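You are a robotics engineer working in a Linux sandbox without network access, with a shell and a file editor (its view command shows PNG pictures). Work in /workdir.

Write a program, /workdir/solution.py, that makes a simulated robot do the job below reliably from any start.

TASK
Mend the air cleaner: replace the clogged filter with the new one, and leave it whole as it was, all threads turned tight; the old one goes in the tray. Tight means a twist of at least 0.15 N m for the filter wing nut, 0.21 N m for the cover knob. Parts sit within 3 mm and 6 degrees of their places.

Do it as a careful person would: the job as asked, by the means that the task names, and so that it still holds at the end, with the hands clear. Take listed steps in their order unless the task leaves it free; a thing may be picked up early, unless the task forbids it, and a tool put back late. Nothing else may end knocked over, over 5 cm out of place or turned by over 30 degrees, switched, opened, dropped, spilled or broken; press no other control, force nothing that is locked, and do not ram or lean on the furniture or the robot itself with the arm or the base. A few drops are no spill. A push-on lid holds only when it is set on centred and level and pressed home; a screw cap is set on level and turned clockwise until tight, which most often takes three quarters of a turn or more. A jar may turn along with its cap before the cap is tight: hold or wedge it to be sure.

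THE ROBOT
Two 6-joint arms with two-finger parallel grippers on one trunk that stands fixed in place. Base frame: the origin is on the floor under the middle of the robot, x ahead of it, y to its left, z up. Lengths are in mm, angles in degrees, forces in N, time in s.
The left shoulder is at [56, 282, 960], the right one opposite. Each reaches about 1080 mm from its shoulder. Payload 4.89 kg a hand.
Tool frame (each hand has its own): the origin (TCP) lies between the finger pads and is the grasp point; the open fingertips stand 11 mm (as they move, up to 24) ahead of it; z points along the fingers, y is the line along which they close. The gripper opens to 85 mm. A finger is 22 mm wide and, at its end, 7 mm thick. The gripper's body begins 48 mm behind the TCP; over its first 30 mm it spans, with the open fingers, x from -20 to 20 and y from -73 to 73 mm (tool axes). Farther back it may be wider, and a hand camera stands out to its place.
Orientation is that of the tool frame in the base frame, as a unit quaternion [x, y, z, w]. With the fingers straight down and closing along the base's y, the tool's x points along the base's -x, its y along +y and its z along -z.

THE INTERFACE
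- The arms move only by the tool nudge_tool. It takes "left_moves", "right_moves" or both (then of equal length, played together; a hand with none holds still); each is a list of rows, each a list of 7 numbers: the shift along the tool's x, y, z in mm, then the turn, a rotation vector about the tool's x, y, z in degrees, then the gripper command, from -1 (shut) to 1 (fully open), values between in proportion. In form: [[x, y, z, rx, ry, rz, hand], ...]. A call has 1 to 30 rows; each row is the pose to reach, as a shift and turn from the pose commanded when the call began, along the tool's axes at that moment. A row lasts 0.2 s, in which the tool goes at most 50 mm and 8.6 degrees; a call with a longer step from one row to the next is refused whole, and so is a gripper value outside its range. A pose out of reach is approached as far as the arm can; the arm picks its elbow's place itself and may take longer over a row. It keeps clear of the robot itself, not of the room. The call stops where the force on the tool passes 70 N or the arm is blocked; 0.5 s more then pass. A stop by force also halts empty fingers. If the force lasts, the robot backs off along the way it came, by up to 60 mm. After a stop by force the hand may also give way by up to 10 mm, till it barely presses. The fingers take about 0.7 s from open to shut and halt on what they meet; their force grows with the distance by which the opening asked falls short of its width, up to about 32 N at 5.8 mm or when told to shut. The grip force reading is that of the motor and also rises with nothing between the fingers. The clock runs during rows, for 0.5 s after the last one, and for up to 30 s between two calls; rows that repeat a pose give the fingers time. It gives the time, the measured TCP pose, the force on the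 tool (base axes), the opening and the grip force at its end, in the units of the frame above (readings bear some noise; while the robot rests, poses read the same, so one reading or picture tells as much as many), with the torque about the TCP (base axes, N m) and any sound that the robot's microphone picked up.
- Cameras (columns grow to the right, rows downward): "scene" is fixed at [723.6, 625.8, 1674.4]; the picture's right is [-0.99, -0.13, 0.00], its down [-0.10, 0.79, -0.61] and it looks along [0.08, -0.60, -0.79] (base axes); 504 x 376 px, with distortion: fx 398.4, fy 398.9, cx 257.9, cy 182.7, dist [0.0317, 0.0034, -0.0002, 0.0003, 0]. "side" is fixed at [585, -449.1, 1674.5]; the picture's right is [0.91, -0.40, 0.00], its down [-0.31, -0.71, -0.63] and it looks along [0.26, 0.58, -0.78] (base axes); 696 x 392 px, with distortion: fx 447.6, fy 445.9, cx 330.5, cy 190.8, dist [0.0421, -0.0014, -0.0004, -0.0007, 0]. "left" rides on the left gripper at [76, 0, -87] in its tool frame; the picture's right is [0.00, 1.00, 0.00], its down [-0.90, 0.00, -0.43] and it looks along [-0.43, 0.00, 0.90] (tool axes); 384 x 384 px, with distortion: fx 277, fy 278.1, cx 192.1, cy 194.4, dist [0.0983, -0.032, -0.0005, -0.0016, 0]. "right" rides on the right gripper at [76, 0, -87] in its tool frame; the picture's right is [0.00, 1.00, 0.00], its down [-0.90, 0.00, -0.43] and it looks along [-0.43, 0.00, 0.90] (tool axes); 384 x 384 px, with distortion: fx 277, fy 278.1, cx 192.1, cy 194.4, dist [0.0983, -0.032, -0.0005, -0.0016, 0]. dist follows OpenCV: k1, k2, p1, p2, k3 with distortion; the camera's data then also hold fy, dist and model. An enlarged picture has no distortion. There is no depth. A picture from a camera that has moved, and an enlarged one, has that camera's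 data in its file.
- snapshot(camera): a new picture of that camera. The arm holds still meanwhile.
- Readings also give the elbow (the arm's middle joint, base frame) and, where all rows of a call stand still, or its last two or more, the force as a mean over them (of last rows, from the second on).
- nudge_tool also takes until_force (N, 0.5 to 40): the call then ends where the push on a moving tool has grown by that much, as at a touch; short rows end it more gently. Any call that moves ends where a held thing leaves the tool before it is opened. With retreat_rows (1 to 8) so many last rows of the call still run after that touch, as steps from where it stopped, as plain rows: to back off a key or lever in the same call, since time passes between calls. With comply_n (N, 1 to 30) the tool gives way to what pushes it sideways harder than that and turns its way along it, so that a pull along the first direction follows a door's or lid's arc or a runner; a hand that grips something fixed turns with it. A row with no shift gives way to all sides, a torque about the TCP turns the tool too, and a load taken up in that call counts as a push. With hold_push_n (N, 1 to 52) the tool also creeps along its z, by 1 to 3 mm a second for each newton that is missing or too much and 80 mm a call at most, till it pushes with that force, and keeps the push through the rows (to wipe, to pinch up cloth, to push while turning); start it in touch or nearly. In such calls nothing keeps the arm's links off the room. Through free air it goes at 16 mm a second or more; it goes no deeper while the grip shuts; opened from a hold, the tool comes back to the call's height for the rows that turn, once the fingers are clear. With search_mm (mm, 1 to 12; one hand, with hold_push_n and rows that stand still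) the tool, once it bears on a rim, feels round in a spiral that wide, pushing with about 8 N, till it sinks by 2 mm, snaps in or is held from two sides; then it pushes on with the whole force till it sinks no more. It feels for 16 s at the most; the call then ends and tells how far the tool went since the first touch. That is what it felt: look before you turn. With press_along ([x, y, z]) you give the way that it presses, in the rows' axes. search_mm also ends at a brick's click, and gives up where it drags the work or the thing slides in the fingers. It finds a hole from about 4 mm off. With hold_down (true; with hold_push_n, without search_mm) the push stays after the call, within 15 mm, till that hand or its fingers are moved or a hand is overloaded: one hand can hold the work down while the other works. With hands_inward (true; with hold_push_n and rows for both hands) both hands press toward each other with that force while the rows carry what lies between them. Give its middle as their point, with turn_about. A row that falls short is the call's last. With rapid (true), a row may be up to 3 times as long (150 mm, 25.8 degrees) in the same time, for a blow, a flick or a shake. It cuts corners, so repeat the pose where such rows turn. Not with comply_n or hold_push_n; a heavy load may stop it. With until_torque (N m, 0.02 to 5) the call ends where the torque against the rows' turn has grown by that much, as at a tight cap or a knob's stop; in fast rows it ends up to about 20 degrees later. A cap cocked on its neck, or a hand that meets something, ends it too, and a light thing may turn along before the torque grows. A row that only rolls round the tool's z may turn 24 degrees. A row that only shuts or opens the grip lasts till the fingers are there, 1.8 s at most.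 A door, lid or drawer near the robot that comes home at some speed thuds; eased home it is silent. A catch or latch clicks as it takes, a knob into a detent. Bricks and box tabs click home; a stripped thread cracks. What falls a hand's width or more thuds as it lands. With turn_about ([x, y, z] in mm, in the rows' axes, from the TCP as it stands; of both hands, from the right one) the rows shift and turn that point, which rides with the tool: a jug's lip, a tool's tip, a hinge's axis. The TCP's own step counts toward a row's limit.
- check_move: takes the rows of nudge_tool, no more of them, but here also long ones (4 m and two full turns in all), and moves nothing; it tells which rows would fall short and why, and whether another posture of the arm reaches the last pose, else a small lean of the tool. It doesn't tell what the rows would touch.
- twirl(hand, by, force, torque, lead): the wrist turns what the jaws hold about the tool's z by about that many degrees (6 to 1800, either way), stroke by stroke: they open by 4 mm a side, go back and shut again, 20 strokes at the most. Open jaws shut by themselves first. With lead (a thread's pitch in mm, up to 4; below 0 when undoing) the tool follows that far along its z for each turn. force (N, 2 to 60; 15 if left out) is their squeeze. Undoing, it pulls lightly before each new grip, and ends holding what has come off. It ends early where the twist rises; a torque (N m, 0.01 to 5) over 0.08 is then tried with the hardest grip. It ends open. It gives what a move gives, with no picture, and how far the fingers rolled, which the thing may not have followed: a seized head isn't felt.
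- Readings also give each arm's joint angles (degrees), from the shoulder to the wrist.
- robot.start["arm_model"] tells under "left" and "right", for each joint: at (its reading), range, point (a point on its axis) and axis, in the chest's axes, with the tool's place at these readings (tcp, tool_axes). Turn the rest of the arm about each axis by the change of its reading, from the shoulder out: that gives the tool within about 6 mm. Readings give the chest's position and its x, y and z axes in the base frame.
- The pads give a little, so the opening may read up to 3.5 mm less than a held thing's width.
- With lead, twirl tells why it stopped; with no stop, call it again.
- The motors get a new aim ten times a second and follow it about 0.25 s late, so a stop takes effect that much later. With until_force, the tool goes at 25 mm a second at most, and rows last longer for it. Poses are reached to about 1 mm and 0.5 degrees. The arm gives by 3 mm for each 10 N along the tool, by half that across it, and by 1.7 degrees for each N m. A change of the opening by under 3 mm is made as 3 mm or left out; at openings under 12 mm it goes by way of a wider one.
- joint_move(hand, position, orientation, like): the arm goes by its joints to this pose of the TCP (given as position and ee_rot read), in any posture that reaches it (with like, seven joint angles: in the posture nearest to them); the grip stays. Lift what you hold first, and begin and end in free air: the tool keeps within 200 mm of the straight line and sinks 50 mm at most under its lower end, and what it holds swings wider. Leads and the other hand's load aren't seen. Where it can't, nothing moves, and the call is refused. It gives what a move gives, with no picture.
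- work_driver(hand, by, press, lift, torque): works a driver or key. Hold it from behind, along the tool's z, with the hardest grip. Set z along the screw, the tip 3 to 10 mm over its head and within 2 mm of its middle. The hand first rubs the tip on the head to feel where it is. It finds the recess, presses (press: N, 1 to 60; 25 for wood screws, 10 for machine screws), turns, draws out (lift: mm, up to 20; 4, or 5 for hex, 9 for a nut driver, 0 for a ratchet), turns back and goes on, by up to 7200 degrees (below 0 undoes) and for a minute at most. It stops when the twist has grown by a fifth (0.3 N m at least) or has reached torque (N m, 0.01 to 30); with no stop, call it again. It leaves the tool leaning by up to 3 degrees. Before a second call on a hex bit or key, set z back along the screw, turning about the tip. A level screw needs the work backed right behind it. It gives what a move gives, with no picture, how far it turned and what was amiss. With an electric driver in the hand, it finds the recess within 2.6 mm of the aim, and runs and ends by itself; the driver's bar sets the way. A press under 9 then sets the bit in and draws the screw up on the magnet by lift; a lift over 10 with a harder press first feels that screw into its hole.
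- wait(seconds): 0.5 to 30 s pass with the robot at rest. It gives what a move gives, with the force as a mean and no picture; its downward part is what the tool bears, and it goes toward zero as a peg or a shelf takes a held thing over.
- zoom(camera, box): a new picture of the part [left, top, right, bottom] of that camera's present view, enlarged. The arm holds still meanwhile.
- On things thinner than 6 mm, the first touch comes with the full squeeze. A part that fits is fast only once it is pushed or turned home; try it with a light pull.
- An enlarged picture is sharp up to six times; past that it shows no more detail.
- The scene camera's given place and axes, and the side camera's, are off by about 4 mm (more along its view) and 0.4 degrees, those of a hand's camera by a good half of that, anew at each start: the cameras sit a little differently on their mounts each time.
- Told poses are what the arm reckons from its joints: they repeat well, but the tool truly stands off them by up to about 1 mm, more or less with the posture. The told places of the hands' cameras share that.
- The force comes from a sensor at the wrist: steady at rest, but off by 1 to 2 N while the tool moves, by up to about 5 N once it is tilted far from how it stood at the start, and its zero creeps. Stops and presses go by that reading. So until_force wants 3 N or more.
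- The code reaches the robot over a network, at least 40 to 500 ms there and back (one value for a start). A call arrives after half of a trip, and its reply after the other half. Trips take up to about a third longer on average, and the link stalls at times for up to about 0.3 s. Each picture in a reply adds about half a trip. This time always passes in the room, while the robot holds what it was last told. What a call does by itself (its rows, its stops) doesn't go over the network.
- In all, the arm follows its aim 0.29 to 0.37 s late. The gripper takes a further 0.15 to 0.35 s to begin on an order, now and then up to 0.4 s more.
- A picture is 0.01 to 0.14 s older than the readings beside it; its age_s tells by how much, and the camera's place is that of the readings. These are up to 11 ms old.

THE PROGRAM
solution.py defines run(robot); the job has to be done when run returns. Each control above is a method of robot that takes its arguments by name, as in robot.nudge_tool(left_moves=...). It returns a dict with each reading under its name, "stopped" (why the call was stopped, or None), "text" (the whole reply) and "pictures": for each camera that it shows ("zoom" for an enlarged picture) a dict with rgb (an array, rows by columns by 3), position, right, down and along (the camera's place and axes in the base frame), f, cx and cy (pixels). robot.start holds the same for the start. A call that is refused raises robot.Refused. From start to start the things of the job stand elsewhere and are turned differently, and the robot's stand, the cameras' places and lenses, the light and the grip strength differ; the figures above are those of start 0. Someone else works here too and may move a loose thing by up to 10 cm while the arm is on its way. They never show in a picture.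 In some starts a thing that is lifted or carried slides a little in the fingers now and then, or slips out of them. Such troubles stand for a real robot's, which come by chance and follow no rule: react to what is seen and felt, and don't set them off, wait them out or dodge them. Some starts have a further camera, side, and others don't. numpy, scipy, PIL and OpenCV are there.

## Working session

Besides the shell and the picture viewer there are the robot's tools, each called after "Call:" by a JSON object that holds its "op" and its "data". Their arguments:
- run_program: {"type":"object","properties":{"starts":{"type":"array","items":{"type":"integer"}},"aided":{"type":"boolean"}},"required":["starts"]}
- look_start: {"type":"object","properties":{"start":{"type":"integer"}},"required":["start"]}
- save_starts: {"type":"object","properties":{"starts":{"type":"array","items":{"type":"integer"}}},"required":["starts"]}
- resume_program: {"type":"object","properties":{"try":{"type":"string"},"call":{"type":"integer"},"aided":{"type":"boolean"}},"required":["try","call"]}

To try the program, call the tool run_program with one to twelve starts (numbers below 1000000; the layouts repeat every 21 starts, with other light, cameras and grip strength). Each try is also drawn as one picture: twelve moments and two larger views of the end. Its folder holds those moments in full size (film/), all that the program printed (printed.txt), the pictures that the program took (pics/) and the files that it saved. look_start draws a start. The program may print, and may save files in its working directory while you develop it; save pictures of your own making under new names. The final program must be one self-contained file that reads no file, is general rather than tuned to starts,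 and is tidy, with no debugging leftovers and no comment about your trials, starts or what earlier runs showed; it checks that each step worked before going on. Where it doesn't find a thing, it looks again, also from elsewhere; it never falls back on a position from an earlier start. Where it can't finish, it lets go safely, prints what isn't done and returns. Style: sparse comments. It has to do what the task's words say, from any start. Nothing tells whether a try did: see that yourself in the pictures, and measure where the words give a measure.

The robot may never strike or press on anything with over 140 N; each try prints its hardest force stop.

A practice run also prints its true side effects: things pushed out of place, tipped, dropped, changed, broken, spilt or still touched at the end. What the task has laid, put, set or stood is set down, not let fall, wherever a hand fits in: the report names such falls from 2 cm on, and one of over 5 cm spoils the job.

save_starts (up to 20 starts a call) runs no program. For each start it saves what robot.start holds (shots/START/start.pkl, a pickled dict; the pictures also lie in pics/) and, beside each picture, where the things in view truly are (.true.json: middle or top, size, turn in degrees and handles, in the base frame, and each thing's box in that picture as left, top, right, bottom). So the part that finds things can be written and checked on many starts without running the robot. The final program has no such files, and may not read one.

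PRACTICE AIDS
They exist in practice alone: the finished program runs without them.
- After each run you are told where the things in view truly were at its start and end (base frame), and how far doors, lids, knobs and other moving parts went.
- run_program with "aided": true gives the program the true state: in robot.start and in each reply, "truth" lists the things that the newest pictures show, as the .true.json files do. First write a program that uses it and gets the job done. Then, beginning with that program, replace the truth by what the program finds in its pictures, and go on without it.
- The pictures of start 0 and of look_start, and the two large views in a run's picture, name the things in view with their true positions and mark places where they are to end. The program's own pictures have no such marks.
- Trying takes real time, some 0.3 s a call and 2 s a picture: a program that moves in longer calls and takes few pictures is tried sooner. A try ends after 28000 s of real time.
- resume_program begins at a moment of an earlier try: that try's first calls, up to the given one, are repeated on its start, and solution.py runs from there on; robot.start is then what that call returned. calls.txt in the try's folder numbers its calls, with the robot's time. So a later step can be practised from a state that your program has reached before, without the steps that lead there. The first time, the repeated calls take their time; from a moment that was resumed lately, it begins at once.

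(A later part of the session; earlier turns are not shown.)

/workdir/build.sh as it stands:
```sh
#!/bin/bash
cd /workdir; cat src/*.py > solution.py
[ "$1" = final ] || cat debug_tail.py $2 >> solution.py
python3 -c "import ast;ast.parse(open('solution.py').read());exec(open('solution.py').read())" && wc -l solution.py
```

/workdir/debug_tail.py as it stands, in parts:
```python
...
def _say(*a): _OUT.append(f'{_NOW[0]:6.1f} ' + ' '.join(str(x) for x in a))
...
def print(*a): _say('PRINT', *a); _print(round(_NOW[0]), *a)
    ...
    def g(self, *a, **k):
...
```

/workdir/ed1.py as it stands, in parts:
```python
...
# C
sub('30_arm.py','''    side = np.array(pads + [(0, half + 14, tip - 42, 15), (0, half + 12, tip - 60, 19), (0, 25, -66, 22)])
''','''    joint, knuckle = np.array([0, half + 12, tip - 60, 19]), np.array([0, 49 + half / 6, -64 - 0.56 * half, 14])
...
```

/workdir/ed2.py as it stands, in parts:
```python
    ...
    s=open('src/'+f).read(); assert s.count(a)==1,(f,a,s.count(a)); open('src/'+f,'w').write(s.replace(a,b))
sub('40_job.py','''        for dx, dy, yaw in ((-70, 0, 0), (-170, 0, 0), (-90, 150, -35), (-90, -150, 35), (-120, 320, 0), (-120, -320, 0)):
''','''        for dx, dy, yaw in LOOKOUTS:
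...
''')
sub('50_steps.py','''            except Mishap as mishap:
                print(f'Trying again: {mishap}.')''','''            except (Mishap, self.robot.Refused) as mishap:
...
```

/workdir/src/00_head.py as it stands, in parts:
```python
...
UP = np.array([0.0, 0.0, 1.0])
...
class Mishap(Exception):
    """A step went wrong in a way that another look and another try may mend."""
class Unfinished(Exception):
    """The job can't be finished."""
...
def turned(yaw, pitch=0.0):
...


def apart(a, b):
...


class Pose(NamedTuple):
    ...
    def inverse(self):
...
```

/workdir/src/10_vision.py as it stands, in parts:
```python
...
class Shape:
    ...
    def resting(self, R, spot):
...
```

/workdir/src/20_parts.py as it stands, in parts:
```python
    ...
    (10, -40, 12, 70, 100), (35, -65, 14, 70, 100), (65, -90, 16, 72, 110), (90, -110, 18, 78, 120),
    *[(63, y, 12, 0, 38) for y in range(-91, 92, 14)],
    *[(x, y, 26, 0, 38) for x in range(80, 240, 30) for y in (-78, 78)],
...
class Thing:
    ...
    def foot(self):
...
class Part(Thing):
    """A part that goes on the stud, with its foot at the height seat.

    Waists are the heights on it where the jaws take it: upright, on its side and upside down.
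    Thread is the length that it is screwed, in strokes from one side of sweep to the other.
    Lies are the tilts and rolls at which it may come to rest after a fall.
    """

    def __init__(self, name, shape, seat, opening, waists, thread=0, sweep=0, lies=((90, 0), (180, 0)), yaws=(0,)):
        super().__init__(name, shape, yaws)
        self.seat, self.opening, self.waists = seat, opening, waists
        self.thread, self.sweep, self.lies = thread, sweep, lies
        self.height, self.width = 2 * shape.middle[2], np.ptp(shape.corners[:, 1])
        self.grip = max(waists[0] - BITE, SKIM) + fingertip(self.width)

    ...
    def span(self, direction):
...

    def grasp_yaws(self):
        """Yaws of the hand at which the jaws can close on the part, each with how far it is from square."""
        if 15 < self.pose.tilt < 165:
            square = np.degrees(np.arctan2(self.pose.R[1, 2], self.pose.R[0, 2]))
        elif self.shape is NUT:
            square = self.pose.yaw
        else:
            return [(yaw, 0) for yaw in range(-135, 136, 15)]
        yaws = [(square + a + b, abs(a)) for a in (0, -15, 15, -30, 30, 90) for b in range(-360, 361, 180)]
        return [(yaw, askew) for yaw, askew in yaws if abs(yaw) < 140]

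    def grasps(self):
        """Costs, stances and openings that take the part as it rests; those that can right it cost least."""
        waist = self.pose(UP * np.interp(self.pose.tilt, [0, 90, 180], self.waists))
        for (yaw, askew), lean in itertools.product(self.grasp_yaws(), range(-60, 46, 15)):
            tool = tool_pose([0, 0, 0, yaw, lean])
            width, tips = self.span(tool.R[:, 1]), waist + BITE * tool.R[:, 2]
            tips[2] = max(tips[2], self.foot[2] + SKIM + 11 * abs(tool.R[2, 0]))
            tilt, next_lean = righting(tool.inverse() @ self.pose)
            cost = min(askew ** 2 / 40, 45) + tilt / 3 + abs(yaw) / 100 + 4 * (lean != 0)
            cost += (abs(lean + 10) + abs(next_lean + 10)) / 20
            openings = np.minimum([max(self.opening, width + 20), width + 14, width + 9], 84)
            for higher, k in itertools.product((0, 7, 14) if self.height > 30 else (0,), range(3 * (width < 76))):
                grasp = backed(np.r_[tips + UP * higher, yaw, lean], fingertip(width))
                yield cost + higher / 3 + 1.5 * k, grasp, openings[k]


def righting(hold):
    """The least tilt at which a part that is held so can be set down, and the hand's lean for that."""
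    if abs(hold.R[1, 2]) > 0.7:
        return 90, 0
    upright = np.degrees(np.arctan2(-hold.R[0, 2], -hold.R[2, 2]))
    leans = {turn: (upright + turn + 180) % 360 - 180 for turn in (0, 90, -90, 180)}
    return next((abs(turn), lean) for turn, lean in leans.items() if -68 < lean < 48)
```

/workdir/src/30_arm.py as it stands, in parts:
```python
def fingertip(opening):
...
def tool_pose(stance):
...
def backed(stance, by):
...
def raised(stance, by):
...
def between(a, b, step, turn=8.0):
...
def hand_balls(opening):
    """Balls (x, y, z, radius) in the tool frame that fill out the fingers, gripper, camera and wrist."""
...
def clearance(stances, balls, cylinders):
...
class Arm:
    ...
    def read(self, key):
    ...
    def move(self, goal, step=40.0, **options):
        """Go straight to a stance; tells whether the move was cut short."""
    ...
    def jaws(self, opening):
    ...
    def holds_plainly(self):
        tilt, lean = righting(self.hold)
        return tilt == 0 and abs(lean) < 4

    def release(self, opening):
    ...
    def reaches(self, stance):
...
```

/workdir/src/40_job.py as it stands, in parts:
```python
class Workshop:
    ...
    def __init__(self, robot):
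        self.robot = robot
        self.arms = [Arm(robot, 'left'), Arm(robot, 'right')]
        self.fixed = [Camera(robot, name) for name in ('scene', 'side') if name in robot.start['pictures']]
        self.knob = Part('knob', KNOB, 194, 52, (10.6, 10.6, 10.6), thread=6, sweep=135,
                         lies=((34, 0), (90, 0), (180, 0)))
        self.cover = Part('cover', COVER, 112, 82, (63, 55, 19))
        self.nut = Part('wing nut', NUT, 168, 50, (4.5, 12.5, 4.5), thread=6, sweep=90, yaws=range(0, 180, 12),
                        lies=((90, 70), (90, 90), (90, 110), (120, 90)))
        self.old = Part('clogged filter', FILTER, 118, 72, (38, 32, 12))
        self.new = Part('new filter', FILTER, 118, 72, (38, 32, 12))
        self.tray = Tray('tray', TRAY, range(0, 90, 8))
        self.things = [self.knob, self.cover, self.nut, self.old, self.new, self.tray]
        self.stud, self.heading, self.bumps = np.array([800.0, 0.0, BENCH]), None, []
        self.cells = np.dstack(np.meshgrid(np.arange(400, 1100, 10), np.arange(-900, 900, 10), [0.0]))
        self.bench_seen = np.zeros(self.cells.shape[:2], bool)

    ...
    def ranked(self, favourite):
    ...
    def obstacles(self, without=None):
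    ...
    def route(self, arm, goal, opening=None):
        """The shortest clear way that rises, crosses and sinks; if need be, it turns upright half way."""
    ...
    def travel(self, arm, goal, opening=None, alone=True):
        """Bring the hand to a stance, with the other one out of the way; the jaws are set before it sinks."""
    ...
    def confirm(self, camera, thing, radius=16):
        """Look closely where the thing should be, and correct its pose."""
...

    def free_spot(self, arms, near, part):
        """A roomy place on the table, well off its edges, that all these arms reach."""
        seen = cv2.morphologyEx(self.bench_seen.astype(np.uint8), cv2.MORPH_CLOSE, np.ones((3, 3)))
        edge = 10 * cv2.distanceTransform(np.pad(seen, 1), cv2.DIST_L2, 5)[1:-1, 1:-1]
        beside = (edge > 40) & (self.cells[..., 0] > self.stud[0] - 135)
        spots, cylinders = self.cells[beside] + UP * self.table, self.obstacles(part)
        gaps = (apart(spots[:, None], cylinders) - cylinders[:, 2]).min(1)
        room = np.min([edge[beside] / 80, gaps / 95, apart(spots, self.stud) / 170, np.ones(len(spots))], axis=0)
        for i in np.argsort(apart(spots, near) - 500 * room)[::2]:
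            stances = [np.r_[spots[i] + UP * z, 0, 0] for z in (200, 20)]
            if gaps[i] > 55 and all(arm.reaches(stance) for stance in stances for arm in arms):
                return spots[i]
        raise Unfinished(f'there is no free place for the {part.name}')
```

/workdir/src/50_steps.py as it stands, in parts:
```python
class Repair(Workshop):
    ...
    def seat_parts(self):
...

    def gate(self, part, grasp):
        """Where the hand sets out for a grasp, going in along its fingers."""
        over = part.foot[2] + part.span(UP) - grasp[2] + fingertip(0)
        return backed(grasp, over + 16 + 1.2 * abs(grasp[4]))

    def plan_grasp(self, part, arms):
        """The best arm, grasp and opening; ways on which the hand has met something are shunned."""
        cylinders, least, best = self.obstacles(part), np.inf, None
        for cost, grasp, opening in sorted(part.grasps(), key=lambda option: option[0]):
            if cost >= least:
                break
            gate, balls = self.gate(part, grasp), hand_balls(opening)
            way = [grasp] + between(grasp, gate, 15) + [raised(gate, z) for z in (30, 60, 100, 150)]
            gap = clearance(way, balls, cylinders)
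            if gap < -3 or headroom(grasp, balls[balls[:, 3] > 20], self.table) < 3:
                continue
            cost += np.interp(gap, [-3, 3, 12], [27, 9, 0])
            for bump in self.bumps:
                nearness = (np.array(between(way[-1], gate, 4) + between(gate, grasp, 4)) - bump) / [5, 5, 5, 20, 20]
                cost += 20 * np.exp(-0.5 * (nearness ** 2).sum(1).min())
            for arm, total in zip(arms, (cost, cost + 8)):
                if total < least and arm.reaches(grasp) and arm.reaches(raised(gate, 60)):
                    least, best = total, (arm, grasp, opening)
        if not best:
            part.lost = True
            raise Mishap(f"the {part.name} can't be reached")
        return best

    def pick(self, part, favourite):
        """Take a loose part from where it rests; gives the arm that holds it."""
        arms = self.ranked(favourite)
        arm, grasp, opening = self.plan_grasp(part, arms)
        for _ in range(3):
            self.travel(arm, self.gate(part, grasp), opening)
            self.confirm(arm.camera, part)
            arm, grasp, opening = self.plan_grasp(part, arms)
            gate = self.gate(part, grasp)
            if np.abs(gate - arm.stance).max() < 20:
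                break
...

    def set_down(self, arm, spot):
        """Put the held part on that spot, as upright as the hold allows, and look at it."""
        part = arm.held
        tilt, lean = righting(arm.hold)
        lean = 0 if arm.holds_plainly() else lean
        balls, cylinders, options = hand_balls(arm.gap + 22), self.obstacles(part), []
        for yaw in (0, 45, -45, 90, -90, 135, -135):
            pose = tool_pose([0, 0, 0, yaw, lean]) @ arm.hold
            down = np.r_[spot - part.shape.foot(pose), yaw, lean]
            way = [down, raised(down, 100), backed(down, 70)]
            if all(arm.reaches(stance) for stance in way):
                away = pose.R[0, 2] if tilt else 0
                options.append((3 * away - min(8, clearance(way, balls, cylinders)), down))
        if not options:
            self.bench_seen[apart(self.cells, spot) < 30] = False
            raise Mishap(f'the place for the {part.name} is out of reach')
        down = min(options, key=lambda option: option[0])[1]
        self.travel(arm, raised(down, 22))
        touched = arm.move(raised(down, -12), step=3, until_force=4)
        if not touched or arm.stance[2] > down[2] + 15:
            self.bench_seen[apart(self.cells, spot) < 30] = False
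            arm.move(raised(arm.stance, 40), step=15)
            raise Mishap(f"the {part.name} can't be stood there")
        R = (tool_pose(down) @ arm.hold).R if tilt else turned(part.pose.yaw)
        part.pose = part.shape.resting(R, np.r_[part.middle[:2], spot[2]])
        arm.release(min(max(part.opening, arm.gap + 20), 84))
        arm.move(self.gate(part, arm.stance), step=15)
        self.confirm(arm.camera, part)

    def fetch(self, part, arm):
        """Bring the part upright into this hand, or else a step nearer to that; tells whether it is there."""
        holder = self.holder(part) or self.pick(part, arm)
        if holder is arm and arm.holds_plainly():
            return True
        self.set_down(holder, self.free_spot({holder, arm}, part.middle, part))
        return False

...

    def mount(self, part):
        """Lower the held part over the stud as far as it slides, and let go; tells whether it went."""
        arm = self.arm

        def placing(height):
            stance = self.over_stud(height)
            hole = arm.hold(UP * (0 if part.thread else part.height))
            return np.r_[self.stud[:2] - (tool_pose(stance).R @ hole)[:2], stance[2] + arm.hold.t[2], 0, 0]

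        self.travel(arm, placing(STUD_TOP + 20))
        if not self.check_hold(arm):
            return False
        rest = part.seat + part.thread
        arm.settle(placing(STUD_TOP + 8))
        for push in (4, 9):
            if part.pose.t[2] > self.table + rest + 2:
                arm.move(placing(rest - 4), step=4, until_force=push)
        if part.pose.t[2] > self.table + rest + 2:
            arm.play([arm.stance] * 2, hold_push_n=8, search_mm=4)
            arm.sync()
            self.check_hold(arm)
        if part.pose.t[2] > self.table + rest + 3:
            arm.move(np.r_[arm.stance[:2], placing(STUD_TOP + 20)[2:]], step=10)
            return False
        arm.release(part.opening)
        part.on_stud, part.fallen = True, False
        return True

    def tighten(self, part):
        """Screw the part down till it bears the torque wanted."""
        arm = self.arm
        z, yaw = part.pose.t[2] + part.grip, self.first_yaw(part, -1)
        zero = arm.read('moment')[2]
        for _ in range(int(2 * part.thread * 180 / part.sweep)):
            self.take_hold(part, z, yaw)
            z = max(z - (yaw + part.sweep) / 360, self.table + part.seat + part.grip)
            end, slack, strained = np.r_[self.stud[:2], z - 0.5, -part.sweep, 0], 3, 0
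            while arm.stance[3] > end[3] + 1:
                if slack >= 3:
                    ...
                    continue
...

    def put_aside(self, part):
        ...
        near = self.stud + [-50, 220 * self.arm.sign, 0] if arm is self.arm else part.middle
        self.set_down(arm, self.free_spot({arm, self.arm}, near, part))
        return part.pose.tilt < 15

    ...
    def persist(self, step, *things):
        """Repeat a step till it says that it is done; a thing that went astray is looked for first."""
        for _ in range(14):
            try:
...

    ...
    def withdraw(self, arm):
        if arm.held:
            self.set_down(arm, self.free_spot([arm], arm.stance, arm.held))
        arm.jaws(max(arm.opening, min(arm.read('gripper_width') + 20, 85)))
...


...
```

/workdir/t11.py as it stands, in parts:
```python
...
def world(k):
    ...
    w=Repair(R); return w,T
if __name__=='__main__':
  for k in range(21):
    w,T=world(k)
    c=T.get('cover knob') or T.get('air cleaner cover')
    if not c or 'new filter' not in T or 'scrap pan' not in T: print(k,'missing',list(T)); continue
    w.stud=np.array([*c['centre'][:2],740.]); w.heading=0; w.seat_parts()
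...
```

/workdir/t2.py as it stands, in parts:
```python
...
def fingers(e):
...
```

View /workdir/v/a.png

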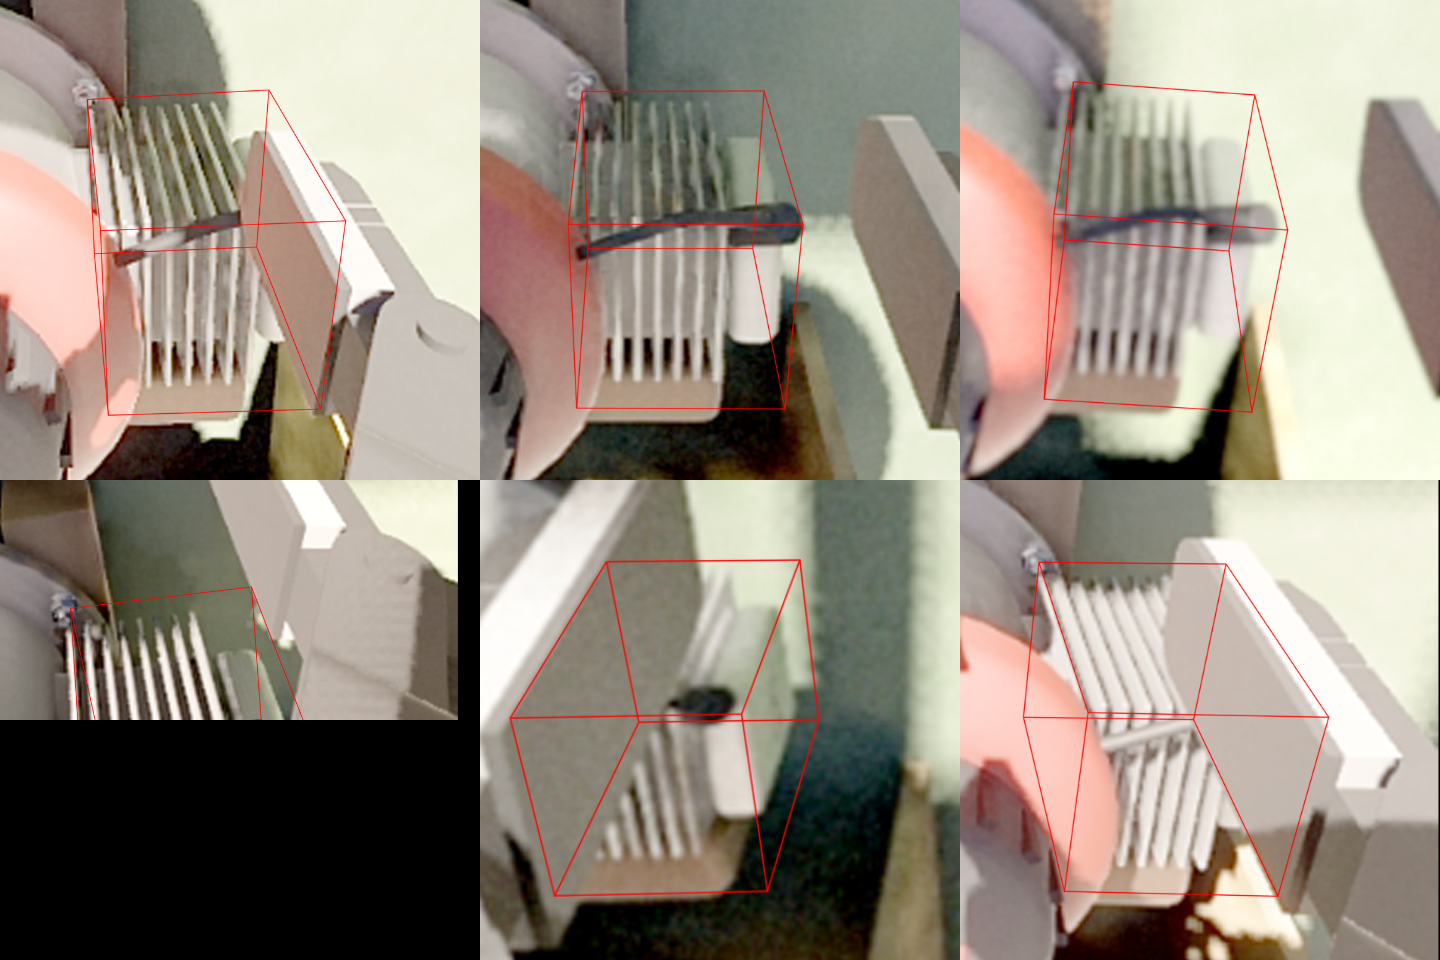

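```bash
cd /workdir && cat > ed3.py <<'EOF'
def sub(f,a,b):
    s=open('src/'+f).read(); assert s.count(a)==1,(f,a,s.count(a)); open('src/'+f,'w').write(s.replace(a,b))
sub('20_parts.py','''    *[(63, y, 12, 0, 38)''','''    *[(114, y, 20, 45, 150) for y in range(95, 166, 14)],
    *[(63, y, 12, 0, 38)''')
sub('20_parts.py','''    """The least tilt at which a part that is held so can be set down, and the hand's lean for that."""''',
'''    """The least tilt at which a part that is held so can be set down, and the hand's lean for that.

    From a small tilt it rocks upright when it is let go.
    """''')
sub('20_parts.py','for turn in (0, 90, -90, 180)}','for turn in (0, 12, -12, 24, -24, 90, -90, 180)}')
sub('20_parts.py','''        self.thread, self.sweep, self.lies = thread, sweep, lies
''','''        self.thread, self.sweep, self.lies, self.spots = thread, sweep, lies, []
''')
sub('40_job.py','''(4.5, 12.5, 4.5), thread=6, sweep=90, yaws=range(0, 180, 12),
                        lies=((90, 70), (90, 90), (90, 110), (120, 90)))''','''(4.5, 12.5, 12.5), thread=6, sweep=90, yaws=range(0, 180, 12),
                        lies=((90, 70), (90, 90), (90, 110), (123, 90)))''')
s=open('src/40_job.py').read(); i=s.index('    def free_spot(')
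s=s[:i]+'''    def gate(self, part, grasp):
        """Where the hand sets out for a grasp, going in along its fingers."""
        over = part.foot[2] + part.span(UP) - grasp[2] + fingertip(0)
        return backed(grasp, over + 16 + 1.2 * abs(grasp[4]))

    def placing(self, arm, spot):
        """The stance that stands the held part on that spot, as upright as the hold allows."""
        part = arm.held
        tilt, lean = (0, 0) if arm.holds_plainly() else righting(arm.hold)
        balls, cylinders, least, best = hand_balls(arm.gap + 22), self.obstacles(part), np.inf, None
        for yaw in (0, 45, -45, 90, -90, 135, -135):
            pose = tool_pose([0, 0, 0, yaw, lean]) @ arm.hold
            down = np.r_[spot - part.shape.foot(pose), yaw, lean]
            out = backed(down, 45 + 1.2 * abs(lean))
            way = [down, *between(down, raised(down, 100), 25), *between(down, out, 25), raised(out, 50)]
            gap = clearance(way, balls, cylinders)
            cost = (3 * pose.R[0, 2] if tilt > 30 else 0) - min(gap, 12)
            if gap > 0 and cost < least and all(arm.reaches(stance) for stance in (down, raised(down, 100), out)):
                least, best = cost, down
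        return best

    def free_spot(self, arm, near, taker):
        """A fresh, roomy place for the held part, well off the table's edges, where the taker reaches it too."""
        part = arm.held
        seen = cv2.morphologyEx(self.bench_seen.astype(np.uint8), cv2.MORPH_CLOSE, np.ones((3, 3)))
        edge = 10 * cv2.distanceTransform(np.pad(seen, 1), cv2.DIST_L2, 5)[1:-1, 1:-1]
        beside = (edge > 40) & (self.cells[..., 0] > self.stud[0] - 135)
        spots, cylinders = self.cells[beside] + UP * self.table, self.obstacles(part)
        gaps = (apart(spots[:, None], cylinders) - cylinders[:, 2]).min(1)
        room = np.min([edge[beside] / 80, gaps / 95, apart(spots, self.stud) / 170, np.ones(len(spots))], axis=0)
        used = sum(apart(spots, spot) < 40 for spot in part.spots)
        for i in np.argsort(apart(spots, near) - 900 * room + 200 * used)[::2]:
            reached = gaps[i] > 55 and all(taker.reaches(np.r_[spots[i] + UP * z, 0, 0]) for z in (200, 20))
            if reached and self.placing(arm, spots[i]) is not None:
                part.spots.append(spots[i])
                return spots[i]
        raise Unfinished(f'there is no free place for the {part.name}')
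'''
open('src/40_job.py','w').write(s)
sub('50_steps.py','''    def gate(self, part, grasp):
        """Where the hand sets out for a grasp, going in along its fingers."""
        over = part.foot[2] + part.span(UP) - grasp[2] + fingertip(0)
        return backed(grasp, over + 16 + 1.2 * abs(grasp[4]))

''','')
s=open('src/50_steps.py').read(); i=s.index('    def set_down('); j=s.index('    def fetch(')
s=s[:i]+'''    def set_down(self, arm, spot):
        """Put the held part on that spot and look at it."""
        part, down = arm.held, self.placing(arm, spot)
        if down is None:
            raise Mishap(f'the place for the {part.name} is out of reach')
        self.travel(arm, raised(down, 22))
        touched = arm.move(raised(down, -12), step=3, until_force=4)
        if not touched or arm.stance[2] > down[2] + 15:
            arm.move(raised(arm.stance, 40), step=15)
            raise Mishap(f"the {part.name} can't be stood there")
        R = turned(part.pose.yaw) if part.pose.tilt < 30 else part.pose.R
        part.pose = part.shape.resting(R, np.r_[part.pose(UP * 10 if part.pose.tilt < 30 else part.shape.middle)[:2], spot[2]])
        arm.release(min(max(part.opening, arm.gap + 20), 84))
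        arm.move(self.gate(part, arm.stance), step=15, until_force=15)
        self.confirm(arm.camera, part)

'''+s[j:]
s=s.replace('''        R = turned(part.pose.yaw) if part.pose.tilt < 30 else part.pose.R
        part.pose = part.shape.resting(R, np.r_[part.pose(UP * 10 if part.pose.tilt < 30 else part.shape.middle)[:2], spot[2]])
''','''        R, foot = (turned(part.pose.yaw), part.pose.t) if part.pose.tilt < 30 else (part.pose.R, part.foot)
        part.pose = part.shape.resting(R, np.r_[foot[:2], spot[2]])
''')
open('src/50_steps.py','w').write(s)
sub('50_steps.py','self.free_spot({holder, arm}, part.middle, part)','self.free_spot(holder, part.middle, arm)')
sub('50_steps.py','self.free_spot({arm, self.arm}, near, part)','self.free_spot(arm, near, self.arm)')
sub('50_steps.py','self.free_spot([arm], arm.stance, arm.held)','self.free_spot(arm, arm.stance, arm)')
sub('50_steps.py','''        def placing(height):''','''        def poised(height):''')
s=open('src/50_steps.py').read(); i=s.index('    def mount('); j=s.index('    def tighten(')
s=s[:i]+s[i:j].replace('placing(','poised(')+s[j:]; open('src/50_steps.py','w').write(s)
sub('50_steps.py','for _ in range(14):','for _ in range(20):')
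EOF
python3 ed3.py && ./build.sh dev && awk 'length>120' src/*.py; cat > t22.py <<'EOF'
src=open('t11.py').read().split("if __name__")[0]; exec(src)
rng=np.random.default_rng(1); import collections
# simulate the righting sequence on the planner alone
def sim(k,name,R,xy,verbose):
    w,T=world(k); c=T['cover knob']
    w.stud=np.array([*c['centre'][:2],740.]); w.heading=0; w.seat_parts()
    w.new.pose=Pose(np.eye(3),np.array([*T['new filter']['centre'][:2],740.])); w.new.lost=False
    w.tray.pose=Pose(turned(T['scrap pan']['yaw']),np.array([*T['scrap pan']['top'][:2],740.])); w.tray.lost=False
    w.arm=arm=min(w.arms,key=lambda arm: apart(arm.home,w.stud))
    w.bench_seen=(w.cells[...,0]>620)&(w.cells[...,0]<1000)&(np.abs(w.cells[...,1]-w.stud[1])<480)
    for p,d in ((w.knob,(-50,220)),(w.cover,(-130,140)),(w.nut,(0,310))):
        p.pose=Pose(np.eye(3),w.stud+[d[0],d[1]*arm.sign,0]); p.on_stud=False
    p=getattr(w,name); p.fallen=True; p.pose=p.shape.resting(R,w.stud+[xy[0],xy[1]*arm.sign,0]); out=[]
    for n in range(8):
        try: a,g,o=w.plan_grasp(p,w.ranked(arm))
        except Mishap: return out+['unreach']
        a.held,a.hold,a.gap=p,tool_pose(g).inverse()@p.pose,p.span(tool_pose(g).R[:,1])
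        if a is arm and a.holds_plainly(): return out+['ok']
        t=time.time(); spot=w.free_spot(a,p.middle,arm); d=w.placing(a,spot); pose=tool_pose(d)@a.hold
        out.append((a.side[0],int(g[3]),int(g[4]),(spot-w.stud)[:2].astype(int).tolist(),int(d[3]),int(d[4]),int(pose.tilt),round(time.time()-t,1)))
        if pose.tilt<30: R=turned(pose.yaw)
        elif name=='nut': R=turned(np.degrees(np.arctan2(pose.R[1,2],pose.R[0,2])),123)@turned(90)
        else: R=pose.R
        p.pose=p.shape.resting(R,spot); a.held=None
    return out+['loop']
for n in range(int(sys.argv[2])):
    k=rng.choice([2,3,5,6,7,11,13]); name=sys.argv[1]
    R=turned(rng.uniform(0,360),123 if name=='nut' else rng.choice([90,180]))@turned(90)
    xy=rng.uniform([-120,45],[0,200])
    print(k,xy.round(),*sim(k,name,R,xy,0),flush=True)
EOF
sed -i '1i import sys' t22.py; timeout 400 python3 t22.py nut 16 | cut -c1-230
```

```text
1305 solution.py
6 [-103.  192.] ('l', -2, -30, [-120, 310], -135, 3, 89, 0.1) ('l', 32, 45, [-120, 350], 90, -65, 12, 0.0) ok
6 [-69. 173.] ('l', -82, 45, [-120, 310], 90, -66, 17, 0.0) ok
3 [-117.  162.] unreach
5 [-80. 167.] ('l', 13, -15, [-120, 310], -45, -48, 89, 0.0) ('l', -44, 45, [-120, 350], 90, -66, 12, 0.0) ok
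2 [-104.  107.] unreach
5 [-89. 161.] ('l', -121, 45, [-120, 310], 90, -66, 17, 0.0) ok
2 [ -2. 194.] ('r', 9, 45, [50, -270], -135, -66, 17, 0.1) ok
3 [-55.  88.] ('l', -114, -60, [50, 270], 0, 39, 26, 0.0) ok
11 [-58.  63.] ('l', -10, 0, [50, 270], -90, 33, 89, 0.0) ('l', 90, 0, [50, 310], 90, -33, 89, 0.0) ('l', 74, 45, [50, 350], 90, -66, 17, 0.0) ok
3 [-27. 140.] ('l', 44, 0, [50, 270], 90, -33, 89, 0.0) ('l', 90, 0, [50, 310], 90, -33, 89, 0.0) ('l', 74, 45, [90, 310], 135, -66, 17, 0.0) ok
11 [-57. 116.] ('l', 14, -15, [50, 270], -135, 18, 90, 0.1) ('l', 60, 45, [50, 310], 90, -66, 17, 0.0) ok
13 [-43. 177.] ('l', -127, 45, [50, 270], 90, -57, 33, 0.0) ('l', 56, 45, [50, 310], 135, -66, 17, 0.1) ok
3 [-19. 124.] ('l', 93, -60, [50, 270], 0, 39, 24, 0.0) ok
7 [-30.  68.] ('l', 18, 45, [-120, -120], 135, -66, 17, 0.0) ok
6 [-26.  75.] ('l', 65, -30, [50, 270], 90, -63, 90, 0.0) ('l', 90, 0, [50, 310], 90, -33, 89, 0.0) ('l', 74, 45, [90, 310], 135, -66, 17, 0.1) ok
11 [-97.  58.] ('l', -71, -15, [-130, 30], -135, 18, 90, 0.1) ('l', 45, 45, [-130, -70], 135, -66, 11, 0.0) ok
```

```bash
cd /workdir && cat > ed4.py <<'EOF'
def sub(f,a,b):
    s=open('src/'+f).read(); assert s.count(a)==1,(f,a,s.count(a)); open('src/'+f,'w').write(s.replace(a,b))
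s=open('src/20_parts.py').read(); i=s.index('\n\ndef righting(')
s=s[:i]; open('src/20_parts.py','w').write(s)
sub('20_parts.py','''    def grasp_yaws(self):''','''    def righting(self, hold):
        """The least tilt at which it can be set down from this hold, and the lean for that; small tilts rock out."""
        flank = self.lies[0][0]
        if abs(hold.R[1, 2]) > 0.7:
            return flank, 0
        upright = np.degrees(np.arctan2(-hold.R[0, 2], -hold.R[2, 2]))
        leans = {turn: (upright + turn + 180) % 360 - 180 for turn in (0, 12, -12, 24, -24, flank, -flank, 180)}
        return next((abs(turn), lean) for turn, lean in leans.items() if -68 < lean < 48)

    def grasp_yaws(self):''')
sub('20_parts.py','= righting(tool','= self.righting(tool')
sub('20_parts.py','at which it may come to rest after a fall.','at which it may come to rest after a fall, first the one on its side.')
sub('30_arm.py','= righting(self.hold)','= self.held.righting(self.hold)')
sub('40_job.py','else righting(arm.hold)','else part.righting(arm.hold)')
sub('40_job.py','lies=((34, 0), (90, 0), (180, 0)))','lies=((90, 0), (34, 0), (180, 0)))')
sub('40_job.py','lies=((90, 70), (90, 90), (90, 110), (123, 90)))','lies=((123, 90), (90, 70), (90, 90), (90, 110)))')
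EOF
python3 ed4.py && ./build.sh dev && awk 'length>120' src/*.py; tail -5 src/20_parts.py; (timeout 400 python3 t22.py nut 14 > o1.txt & timeout 400 python3 t22.py cover 10 > o2.txt & timeout 400 python3 t22.py knob 6 > o3.txt; wait); cut -c1-200 o1.txt o2.txt o3.txt; grep -h "wing nut.*true" runs/02[1-9]*/trace.txt | grep -o "tilt [0-9]*$" | sort | uniq -c | sort -k3n | tr '\n' ';'; grep -h "knob.*true" runs/02[1-9]*/trace.txt | grep -o "tilt [0-9]*$" | sort | uniq -c | sort -k3n | tr '\n' ';'
```

```text
1302 solution.py
            cost += (abs(lean + 10) + abs(next_lean + 10)) / 20
            openings = np.minimum([max(self.opening, width + 20), width + 14, width + 9], 84)
            for higher, k in itertools.product((0, 7, 14) if self.height > 30 else (0,), range(3 * (width < 76))):
                grasp = backed(np.r_[tips + UP * higher, yaw, lean], fingertip(width))
                yield cost + higher / 3 + 1.5 * k, grasp, openings[k]
6 [-103.  192.] ('l', 12, -15, [-120, 310], -135, -11, 119, 0.0) ('l', 16, 45, [-120, 350], 90, -66, 12, 0.0) ok
6 [-69. 173.] ('l', -82, 45, [-120, 310], 90, -66, 17, 0.0) ok
3 [-117.  162.] unreach
5 [-80. 167.] ('l', 13, -15, [-120, 310], 0, -15, 122, 0.0) ('l', 0, 45, [-120, 350], 90, -66, 11, 0.1) ok
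2 [-104.  107.] unreach
5 [-89. 161.] ('l', -121, 45, [-120, 310], 90, -66, 17, 0.1) ok
2 [ -2. 194.] ('r', 9, 45, [50, -270], -135, -66, 17, 0.1) ok
3 [-55.  88.] ('l', -114, -60, [50, 270], 0, 39, 26, 0.0) ok
11 [-58.  63.] ('l', -10, 0, [50, 270], -135, 0, 122, 0.1) ('l', 60, 45, [50, 310], 90, -66, 17, 0.0) ok
3 [-27. 140.] ('l', 44, 0, [50, 270], 0, 0, 123, 0.0) ('l', 0, 45, [50, 310], 135, -66, 11, 0.1) ok
11 [-57. 116.] ('l', 14, 0, [50, 270], -135, 0, 122, 0.0) ('l', 60, 45, [50, 310], 90, -66, 17, 0.0) ok
13 [-43. 177.] ('l', -127, 45, [50, 270], 90, -57, 33, 0.0) ('l', 56, 45, [50, 310], 135, -66, 17, 0.1) ok
3 [-19. 124.] ('l', 93, -60, [50, 270], 0, 39, 24, 0.0) ok
7 [-30.  68.] ('l', 18, 45, [-120, -120], 135, -66, 17, 0.0) ok
6 [-103.  192.] ('l', 0, 30, [-120, 130], 90, -60, 89, 0.1) ('l', -90, -60, [-120, 90], 0, 30, 0, 0.0) ok
3 [-21. 108.] ('l', -27, 30, [-120, 120], 90, -60, 0, 0.1) ok
7 [-30. 128.] ('l', 0, 30, [-120, 130], 90, -60, 89, 0.1) ('l', -90, -60, [-120, 90], 0, 30, 0, 0.0) ok
11 [-84. 115.] ('l', 88, 0, [-120, 120], 90, -65, 28, 0.1) ok
13 [-96.  86.] ('l', -34, 30, [-120, 120], 45, -60, 0, 0.1) ok
2 [-62. 197.] ('r', 0, 30, [-120, -310], 90, -60, 90, 0.1) ('r', -90, -60, [-120, -350], 0, 30, 0, 0.1) ok
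11 [-55.  88.] ('l', 0, 30, [-120, 120], -90, -60, 90, 0.0) ('l', -89, 30, [-130, 160], 45, -60, 0, 0.0) ok
11 [-58.  63.] ('l', -10, 15, [-120, 120], -135, 15, 90, 0.1) ('l', 45, 30, [-130, 160], 45, -60, 0, 0.0) ok
5 [-46. 187.] ('l', 0, 30, [-120, 130], -90, -60, 90, 0.0) ('l', -89, 30, [-120, 90], 90, -60, 0, 0.0) ok
5 [-65.  55.] ('l', 10, 45, [-120, 120], 45, -44, 0, 0.0) ok
6 [-103.  192.] ('l', 45, -45, [-110, 270], -135, 45, 89, 0.1) ('l', 45, 30, [-120, 310], 90, -60, 0, 0.1) ok
3 [-21. 108.] ('l', -27, 0, [-10, 180], 135, -65, 24, 0.1) ok
7 [-30. 128.] ('l', 60, -45, [-10, 180], -45, 45, 89, 0.1) ('l', 135, 0, [-110, 270], 90, -65, 24, 0.1) ok
11 [-84. 115.] ('l', 118, 0, [-10, 180], 135, -65, 28, 0.1) ok
13 [-96.  86.] ('l', -34, 0, [-10, 180], 135, -65, 24, 0.1) ok
2 [-62. 197.] ('r', 45, 45, [-120, -270], -45, -45, 89, 0.1) ('r', -45, 30, [-120, -310], -90, -60, 0, 0.1) ok
    704 tilt 0;      3 tilt 90;     70 tilt 123;    555 tilt 0;     42 tilt 90;     42 tilt 180;
```

```bash
cd /workdir && python3 - <<'EOF'
def sub(f,a,b):
    s=open('src/'+f).read(); assert s.count(a)==1,(f,a,s.count(a)); open('src/'+f,'w').write(s.replace(a,b))
sub('20_parts.py','''        flank = self.lies[0][0]
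''','''        flank, rock = self.lies[0][0], 24 if self.height < 60 else 16
''')
sub('20_parts.py','(0, 12, -12, 24, -24, flank, -flank, 180)}','(0, 12, -12, rock, -rock, flank, -flank, 180)}')
EOF
cat > x_lie.py <<'EOF'

import random
_mount0 = Repair.mount
_LIE = dict(rng=None)
def _tipping(self, part):
    D = _LIE; arm = self.arm
    if D['rng'] is None:
        D['rng'] = random.Random(int(abs(self.robot.start['right_position'][1]) * 1000) + 1)
        D['left'] = ['wing nut', D['rng'].choice(['knob', 'cover', 'new filter'])]
    rng = D['rng']
    if part.name not in D['left']: return _mount0(self, part)
    D['left'].remove(part.name)
    for _ in range(300):
        s = np.r_[self.stud + [rng.uniform(-110, 10), arm.sign * rng.uniform(50, 220), rng.uniform(45, 70) + (40 if part.height > 30 else 0)], rng.uniform(-130, 130), -66]
        if clearance([s, raised(s, 40), raised(s, 80), raised(s, 130)], np.vstack([arm.balls(), hand_balls(70)]), self.obstacles(part)) > 12 and arm.reaches(s) and self.route(arm, s): break
    else: return _mount0(self, part)
    self.travel(arm, s)
    arm.held = None; arm.jaws(min(85, arm.gap + 25)); _say('DROP', part.name, part.middle)
    self.robot.wait(seconds=1.0); arm.move(raised(arm.stance, 130)); arm.move(np.r_[arm.stance[:3] + [0, 0, 40], arm.stance[3], 0])
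    arm.held = part; arm.jaws(0)
Repair.mount = _tipping
EOF
./build.sh dev x_lie.py; awk 'length>120' src/*.py
```

```text
1323 solution.py
```

Call:
{"op": "run_program", "data": {"starts": [201,205,207,0,2,3,5,6,7,11,13,19], "aided": true}}

```text
start 201: the program ran to its end; ended at 1451 s after 600 calls; force stops 0; side effects: none; picture: runs/030_start201/film.png
truly, at the start (base frame, mm): new filter middle [750.0, 206.0, 765.0], turned 71.0 degrees; air cleaner cover middle [820.0, 200.0, 893.0], turned -90.0 degrees; cover knob middle [820.0, 200.0, 943.0], turned -90.0 degrees; scrap pan top [744.0, -37.0, 744.0], turned -112.0 degrees
truly, at the end (base frame, mm): new filter middle [820.0, 200.0, 883.0], turned 92.0 degrees; air cleaner cover middle [687.0, 339.0, 781.0], turned -88.0 degrees; filter wing nut middle [848.0, 290.0, 749.0], turned 115.0 degrees; cover knob middle [771.0, 420.0, 749.0], turned 43.0 degrees; clogged filter middle [744.0, -35.0, 769.0], turned -90.0 degrees; scrap pan top [744.0, -37.0, 744.0], turned -112.0 degrees
491 Trying again: the new filter slipped out of the fingers.
616 Trying again: the wing nut slipped out of the fingers.
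649 Trying again: the hand met something beside the wing nut.
679 Trying again: the hand met something beside the wing nut.
715 Trying again: the hand met something beside the wing nut.
754 Trying again: the hand met something beside the wing nut.
841 Trying again: the hand met something beside the wing nut.
874 Trying again: the hand met something beside the wing nut.
971 Trying again: the hand met something beside the wing nut.
1007 Trying again: the hand met something beside the wing nut.
1036 Trying again: the hand met something beside the wing nut.
1070 Trying again: the hand met something beside the wing nut.
1119 Trying again: the hand met something beside the wing nut.
1150 Trying again: the hand met something beside the wing nut.
1188 Trying again: the hand met something beside the wing nut.
1277 Trying again: the hand met something beside the wing nut.
1310 Trying again: the hand met something beside the wing nut.
1338 Trying again: the hand met something beside the wing nut.
1370 Trying again: the hand met something beside the wing nut.
1397 Trying again: the hand met something beside the wing nut.
1444 Trying again: the hand met something beside the wing nut.
1444 Stopped: it went wrong too often. Not done: fit the wing nut, fit the cover, fit the knob, check the tray once more.
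cpu 440

start 205: the program ran to its end; ended at 1019 s after 507 calls; force stops 0; side effects: none; picture: runs/030_start205/film.png
truly, at the start (base frame, mm): new filter middle [792.0, -50.0, 765.0], turned 176.0 degrees; air cleaner cover middle [820.0, 150.0, 893.0], turned -90.0 degrees; cover knob middle [820.0, 150.0, 943.0], turned -90.0 degrees; scrap pan top [860.0, -160.0, 744.0], turned -90.0 degrees
truly, at the end (base frame, mm): new filter middle [821.0, 150.0, 883.0], turned -165.0 degrees; air cleaner cover middle [821.0, 150.0, 893.0], turned -95.0 degrees; cover knob middle [820.0, 150.0, 943.0], turned 115.0 degrees; clogged filter middle [859.0, -161.0, 769.0], turned -90.0 degrees; scrap pan top [860.0, -160.0, 744.0], turned -90.0 degrees
554 Trying again: the wing nut slipped out of the fingers.
841 Trying again: the knob slipped out of the fingers.
1009 The air cleaner is whole again, with the new filter; the clogged one is in the tray.
cpu 36

start 207: the program ran to its end; ended at 1036 s after 562 calls; force stops 0; side effects: none; picture: runs/030_start207/film.png
truly, at the start (base frame, mm): new filter middle [815.0, 87.0, 765.0], turned -32.0 degrees; air cleaner cover middle [820.0, 250.0, 893.0], turned -90.0 degrees; cover knob middle [820.0, 250.0, 943.0], turned -90.0 degrees; scrap pan top [860.0, -60.0, 744.0], turned -90.0 degrees
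truly, at the end (base frame, mm): new filter middle [820.0, 250.0, 883.0], turned -32.0 degrees; air cleaner cover middle [819.0, 250.0, 893.0], turned -56.0 degrees; cover knob middle [820.0, 250.0, 943.0], turned 17.0 degrees; clogged filter middle [861.0, -64.0, 769.0], turned -90.0 degrees; scrap pan top [860.0, -60.0, 744.0], turned -90.0 degrees
194 Trying again: the cover slipped out of the fingers.
439 Trying again: the clogged filter isn't where it was.
524 Trying again: the wing nut slipped out of the fingers.
747 Trying again: the cover slipped out of the fingers.
809 Trying again: the hand met something beside the cover.
889 searched cover
1027 The air cleaner is whole again, with the new filter; the clogged one is in the tray.
cpu 48

start 0: the program ran to its end; ended at 1194 s after 530 calls; force stops 0; side effects: none; picture: runs/030_start0/film.png
truly, at the start (base frame, mm): new filter middle [664.0, 53.0, 765.0], turned -56.0 degrees; air cleaner cover middle [820.0, 150.0, 893.0], turned -90.0 degrees; cover knob middle [820.0, 150.0, 943.0], turned -90.0 degrees; scrap pan top [799.0, -69.0, 744.0], turned 74.0 degrees
truly, at the end (base frame, mm): new filter middle [820.0, 149.0, 883.0], turned -56.0 degrees; air cleaner cover middle [821.0, 150.0, 893.0], turned -78.0 degrees; filter wing nut middle [820.0, 150.0, 917.0], turned 142.0 degrees; cover knob middle [820.0, 150.0, 943.0], turned 11.0 degrees; clogged filter middle [798.0, -69.0, 769.0], turned -90.0 degrees; scrap pan top [799.0, -69.0, 744.0], turned 74.0 degrees
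564 Trying again: the wing nut slipped out of the fingers.
819 Trying again: the cover slipped out of the fingers.
1184 The air cleaner is whole again, with the new filter; the clogged one is in the tray.
cpu 58

start 2: the program ran to its end; ended at 929 s after 442 calls; force stops 0; side effects: none; picture: runs/030_start2/film.png
truly, at the start (base frame, mm): new filter middle [847.0, -95.0, 765.0], turned 7.0 degrees; air cleaner cover middle [820.0, -150.0, 893.0], turned -90.0 degrees; cover knob middle [820.0, -150.0, 943.0], turned -90.0 degrees; scrap pan top [802.0, -274.0, 744.0], turned 116.0 degrees
truly, at the end (base frame, mm): new filter middle [820.0, -150.0, 883.0], turned -171.0 degrees; air cleaner cover middle [689.0, -370.0, 781.0], turned -90.0 degrees; filter wing nut middle [854.0, -361.0, 749.0], turned 166.0 degrees; cover knob middle [759.0, -450.0, 749.0], turned 44.0 degrees; clogged filter middle [778.0, -271.0, 769.0], turned -103.0 degrees; scrap pan top [816.0, -293.0, 744.0], turned 100.0 degrees
480 Trying again: the new filter slipped out of the fingers.
615 Trying again: the wing nut slipped out of the fingers.
661 Trying again: the wing nut slipped out of the fingers.
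693 Trying again: the hand met something beside the wing nut.
723 Trying again: the hand met something beside the wing nut.
752 Trying again: the hand met something beside the wing nut.
907 Stopped: the wing nut can't be found. Not done: fit the wing nut, fit the cover, fit the knob, check the tray once more.
cpu 230

start 3: the program ran to its end; ended at 1205 s after 679 calls; force stops 0; side effects: none; picture: runs/030_start3/film.png
truly, at the start (base frame, mm): new filter middle [764.0, 85.0, 765.0], turned -9.0 degrees; air cleaner cover middle [820.0, 250.0, 893.0], turned -90.0 degrees; cover knob middle [820.0, 250.0, 943.0], turned -90.0 degrees; scrap pan top [860.0, -60.0, 744.0], turned -90.0 degrees
truly, at the end (base frame, mm): new filter middle [821.0, 250.0, 883.0], turned -38.0 degrees; air cleaner cover middle [820.0, 251.0, 893.0], turned -90.0 degrees; filter wing nut middle [820.0, 250.0, 917.0], turned -39.0 degrees; cover knob middle [820.0, 250.0, 943.0], turned 38.0 degrees; clogged filter middle [861.0, -64.0, 769.0], turned -78.0 degrees; scrap pan top [860.0, -60.0, 744.0], turned -90.0 degrees
154 Trying again: the knob slipped out of the fingers.
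438 Trying again: the wing nut slipped out of the fingers.
595 Trying again: the new filter slipped out of the fingers.
786 Trying again: the wing nut slipped out of the fingers.
822 Trying again: the wing nut slipped out of the fingers.
1197 The air cleaner is whole again, with the new filter; the clogged one is in the tray.
cpu 149

start 5: the program ran to its end; ended at 1066 s after 544 calls; force stops 0; side effects: none; picture: runs/030_start5/film.png
truly, at the start (base frame, mm): new filter middle [800.0, 95.0, 765.0], turned 165.0 degrees; air cleaner cover middle [820.0, 200.0, 893.0], turned -90.0 degrees; cover knob middle [820.0, 200.0, 943.0], turned -90.0 degrees; scrap pan top [860.0, -110.0, 744.0], turned -90.0 degrees
truly, at the end (base frame, mm): new filter middle [821.0, 200.0, 883.0], turned 107.0 degrees; air cleaner cover middle [821.0, 199.0, 893.0], turned -99.0 degrees; filter wing nut middle [820.0, 200.0, 917.0], turned -42.0 degrees; cover knob middle [820.0, 200.0, 943.0], turned 12.0 degrees; clogged filter middle [859.0, -110.0, 769.0], turned -104.0 degrees; scrap pan top [860.0, -110.0, 744.0], turned -90.0 degrees
456 Trying again: the clogged filter isn't where it was.
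523 Trying again: the new filter slipped out of the fingers.
639 Trying again: the wing nut slipped out of the fingers.
1055 The air cleaner is whole again, with the new filter; the clogged one is in the tray.
cpu 36

start 6: the program ran to its end; ended at 1052 s after 602 calls; force stops 0; side effects: none; picture: runs/030_start6/film.png
truly, at the start (base frame, mm): new filter middle [753.0, -22.0, 765.0], turned -36.0 degrees; air cleaner cover middle [820.0, 100.0, 893.0], turned -90.0 degrees; cover knob middle [820.0, 100.0, 943.0], turned -90.0 degrees; scrap pan top [860.0, -210.0, 744.0], turned -90.0 degrees
truly, at the end (base frame, mm): new filter middle [820.0, 100.0, 883.0], turned -15.0 degrees; air cleaner cover middle [820.0, 100.0, 893.0], turned -89.0 degrees; filter wing nut middle [820.0, 100.0, 917.0], turned 156.0 degrees; cover knob middle [820.0, 100.0, 943.0], turned -104.0 degrees; clogged filter middle [857.0, -209.0, 769.0], turned -89.0 degrees; scrap pan top [860.0, -210.0, 744.0], turned -90.0 degrees
485 Trying again: the new filter slipped out of the fingers.
643 Trying again: the wing nut isn't where it was.
670 Trying again: the wing nut slipped out of the fingers.
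1045 The air cleaner is whole again, with the new filter; the clogged one is in the tray.
cpu 83

start 7: the program ran to its end; ended at 1094 s after 533 calls; force stops 0; side effects: none; picture: runs/030_start7/film.png
truly, at the start (base frame, mm): new filter middle [838.0, -19.0, 765.0], turned 30.0 degrees; air cleaner cover middle [820.0, 150.0, 893.0], turned -90.0 degrees; cover knob middle [820.0, 150.0, 943.0], turned -90.0 degrees; scrap pan top [860.0, -160.0, 744.0], turned -90.0 degrees
truly, at the end (base frame, mm): new filter middle [821.0, 150.0, 883.0], turned 31.0 degrees; air cleaner cover middle [820.0, 149.0, 893.0], turned -90.0 degrees; filter wing nut middle [820.0, 150.0, 917.0], turned 140.0 degrees; cover knob middle [820.0, 150.0, 943.0], turned 12.0 degrees; clogged filter middle [862.0, -163.0, 769.0], turned -90.0 degrees; scrap pan top [860.0, -160.0, 744.0], turned -90.0 degrees
518 Trying again: the new filter slipped out of the fingers.
661 Trying again: the wing nut slipped out of the fingers.
1084 The air cleaner is whole again, with the new filter; the clogged one is in the tray.
cpu 57

start 11: the program ran to its end; ended at 245 s after 133 calls; force stops 0; side effects: air knob on the floor; picture: runs/030_start11/film.png
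truly, at the start (base frame, mm): new filter middle [802.0, 2.0, 765.0], turned 4.0 degrees; air cleaner cover middle [820.0, 50.0, 893.0], turned -90.0 degrees; cover knob middle [820.0, 50.0, 943.0], turned -90.0 degrees; scrap pan top [676.0, -172.0, 744.0], turned -176.0 degrees
truly, at the end (base frame, mm): new filter middle [802.0, 2.0, 765.0], turned 4.0 degrees; air cleaner cover middle [820.0, 50.0, 893.0], turned -90.0 degrees; scrap pan top [676.0, -172.0, 744.0], turned -176.0 degrees
155 Trying again: the knob slipped out of the fingers.
234 Stopped: the knob can't be found. Not done: take off the knob, take off the cover, take off the wing nut, put the clogged filter in the tray, fit the new filter, fit the wing nut, fit the cover, fit the knob, check the tray once more.
cpu 56

start 13: the program ran to its end; ended at 1166 s after 625 calls; force stops 0; side effects: none; picture: runs/030_start13/film.png
truly, at the start (base frame, mm): new filter middle [743.0, 32.0, 765.0], turned 56.0 degrees; air cleaner cover middle [820.0, 150.0, 893.0], turned -90.0 degrees; cover knob middle [820.0, 150.0, 943.0], turned -90.0 degrees; scrap pan top [766.0, -136.0, 744.0], turned -110.0 degrees
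truly, at the end (base frame, mm): new filter middle [820.0, 150.0, 883.0], turned -45.0 degrees; air cleaner cover middle [820.0, 149.0, 893.0], turned -90.0 degrees; filter wing nut middle [820.0, 150.0, 917.0], turned 141.0 degrees; cover knob middle [820.0, 150.0, 943.0], turned 16.0 degrees; clogged filter middle [756.0, -136.0, 769.0], turned -83.0 degrees; scrap pan top [766.0, -136.0, 744.0], turned -110.0 degrees
364 Trying again: the wing nut slipped out of the fingers.
624 Trying again: the new filter slipped out of the fingers.
794 Trying again: the wing nut slipped out of the fingers.
1158 The air cleaner is whole again, with the new filter; the clogged one is in the tray.
cpu 189

start 19: the program ran to its end; ended at 1039 s after 542 calls; force stops 0; side effects: none; picture: runs/030_start19/film.png
truly, at the start (base frame, mm): new filter middle [783.0, 154.0, 765.0], turned -103.0 degrees; air cleaner cover middle [820.0, 200.0, 893.0], turned -90.0 degrees; cover knob middle [820.0, 200.0, 943.0], turned -90.0 degrees; scrap pan top [865.0, 3.0, 744.0], turned -4.0 degrees
truly, at the end (base frame, mm): new filter middle [820.0, 199.0, 883.0], turned -118.0 degrees; air cleaner cover middle [819.0, 200.0, 893.0], turned -13.0 degrees; cover knob middle [820.0, 200.0, 943.0], turned 17.0 degrees; clogged filter middle [846.0, 3.0, 769.0], turned -90.0 degrees; scrap pan top [865.0, 3.0, 744.0], turned -4.0 degrees
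524 Trying again: the wing nut slipped out of the fingers.
584 searched wing nut
769 Trying again: the cover slipped out of the fingers.
808 Trying again: the cover isn't where it was.
1031 The air cleaner is whole again, with the new filter; the clogged one is in the tray.
cpu 46
```

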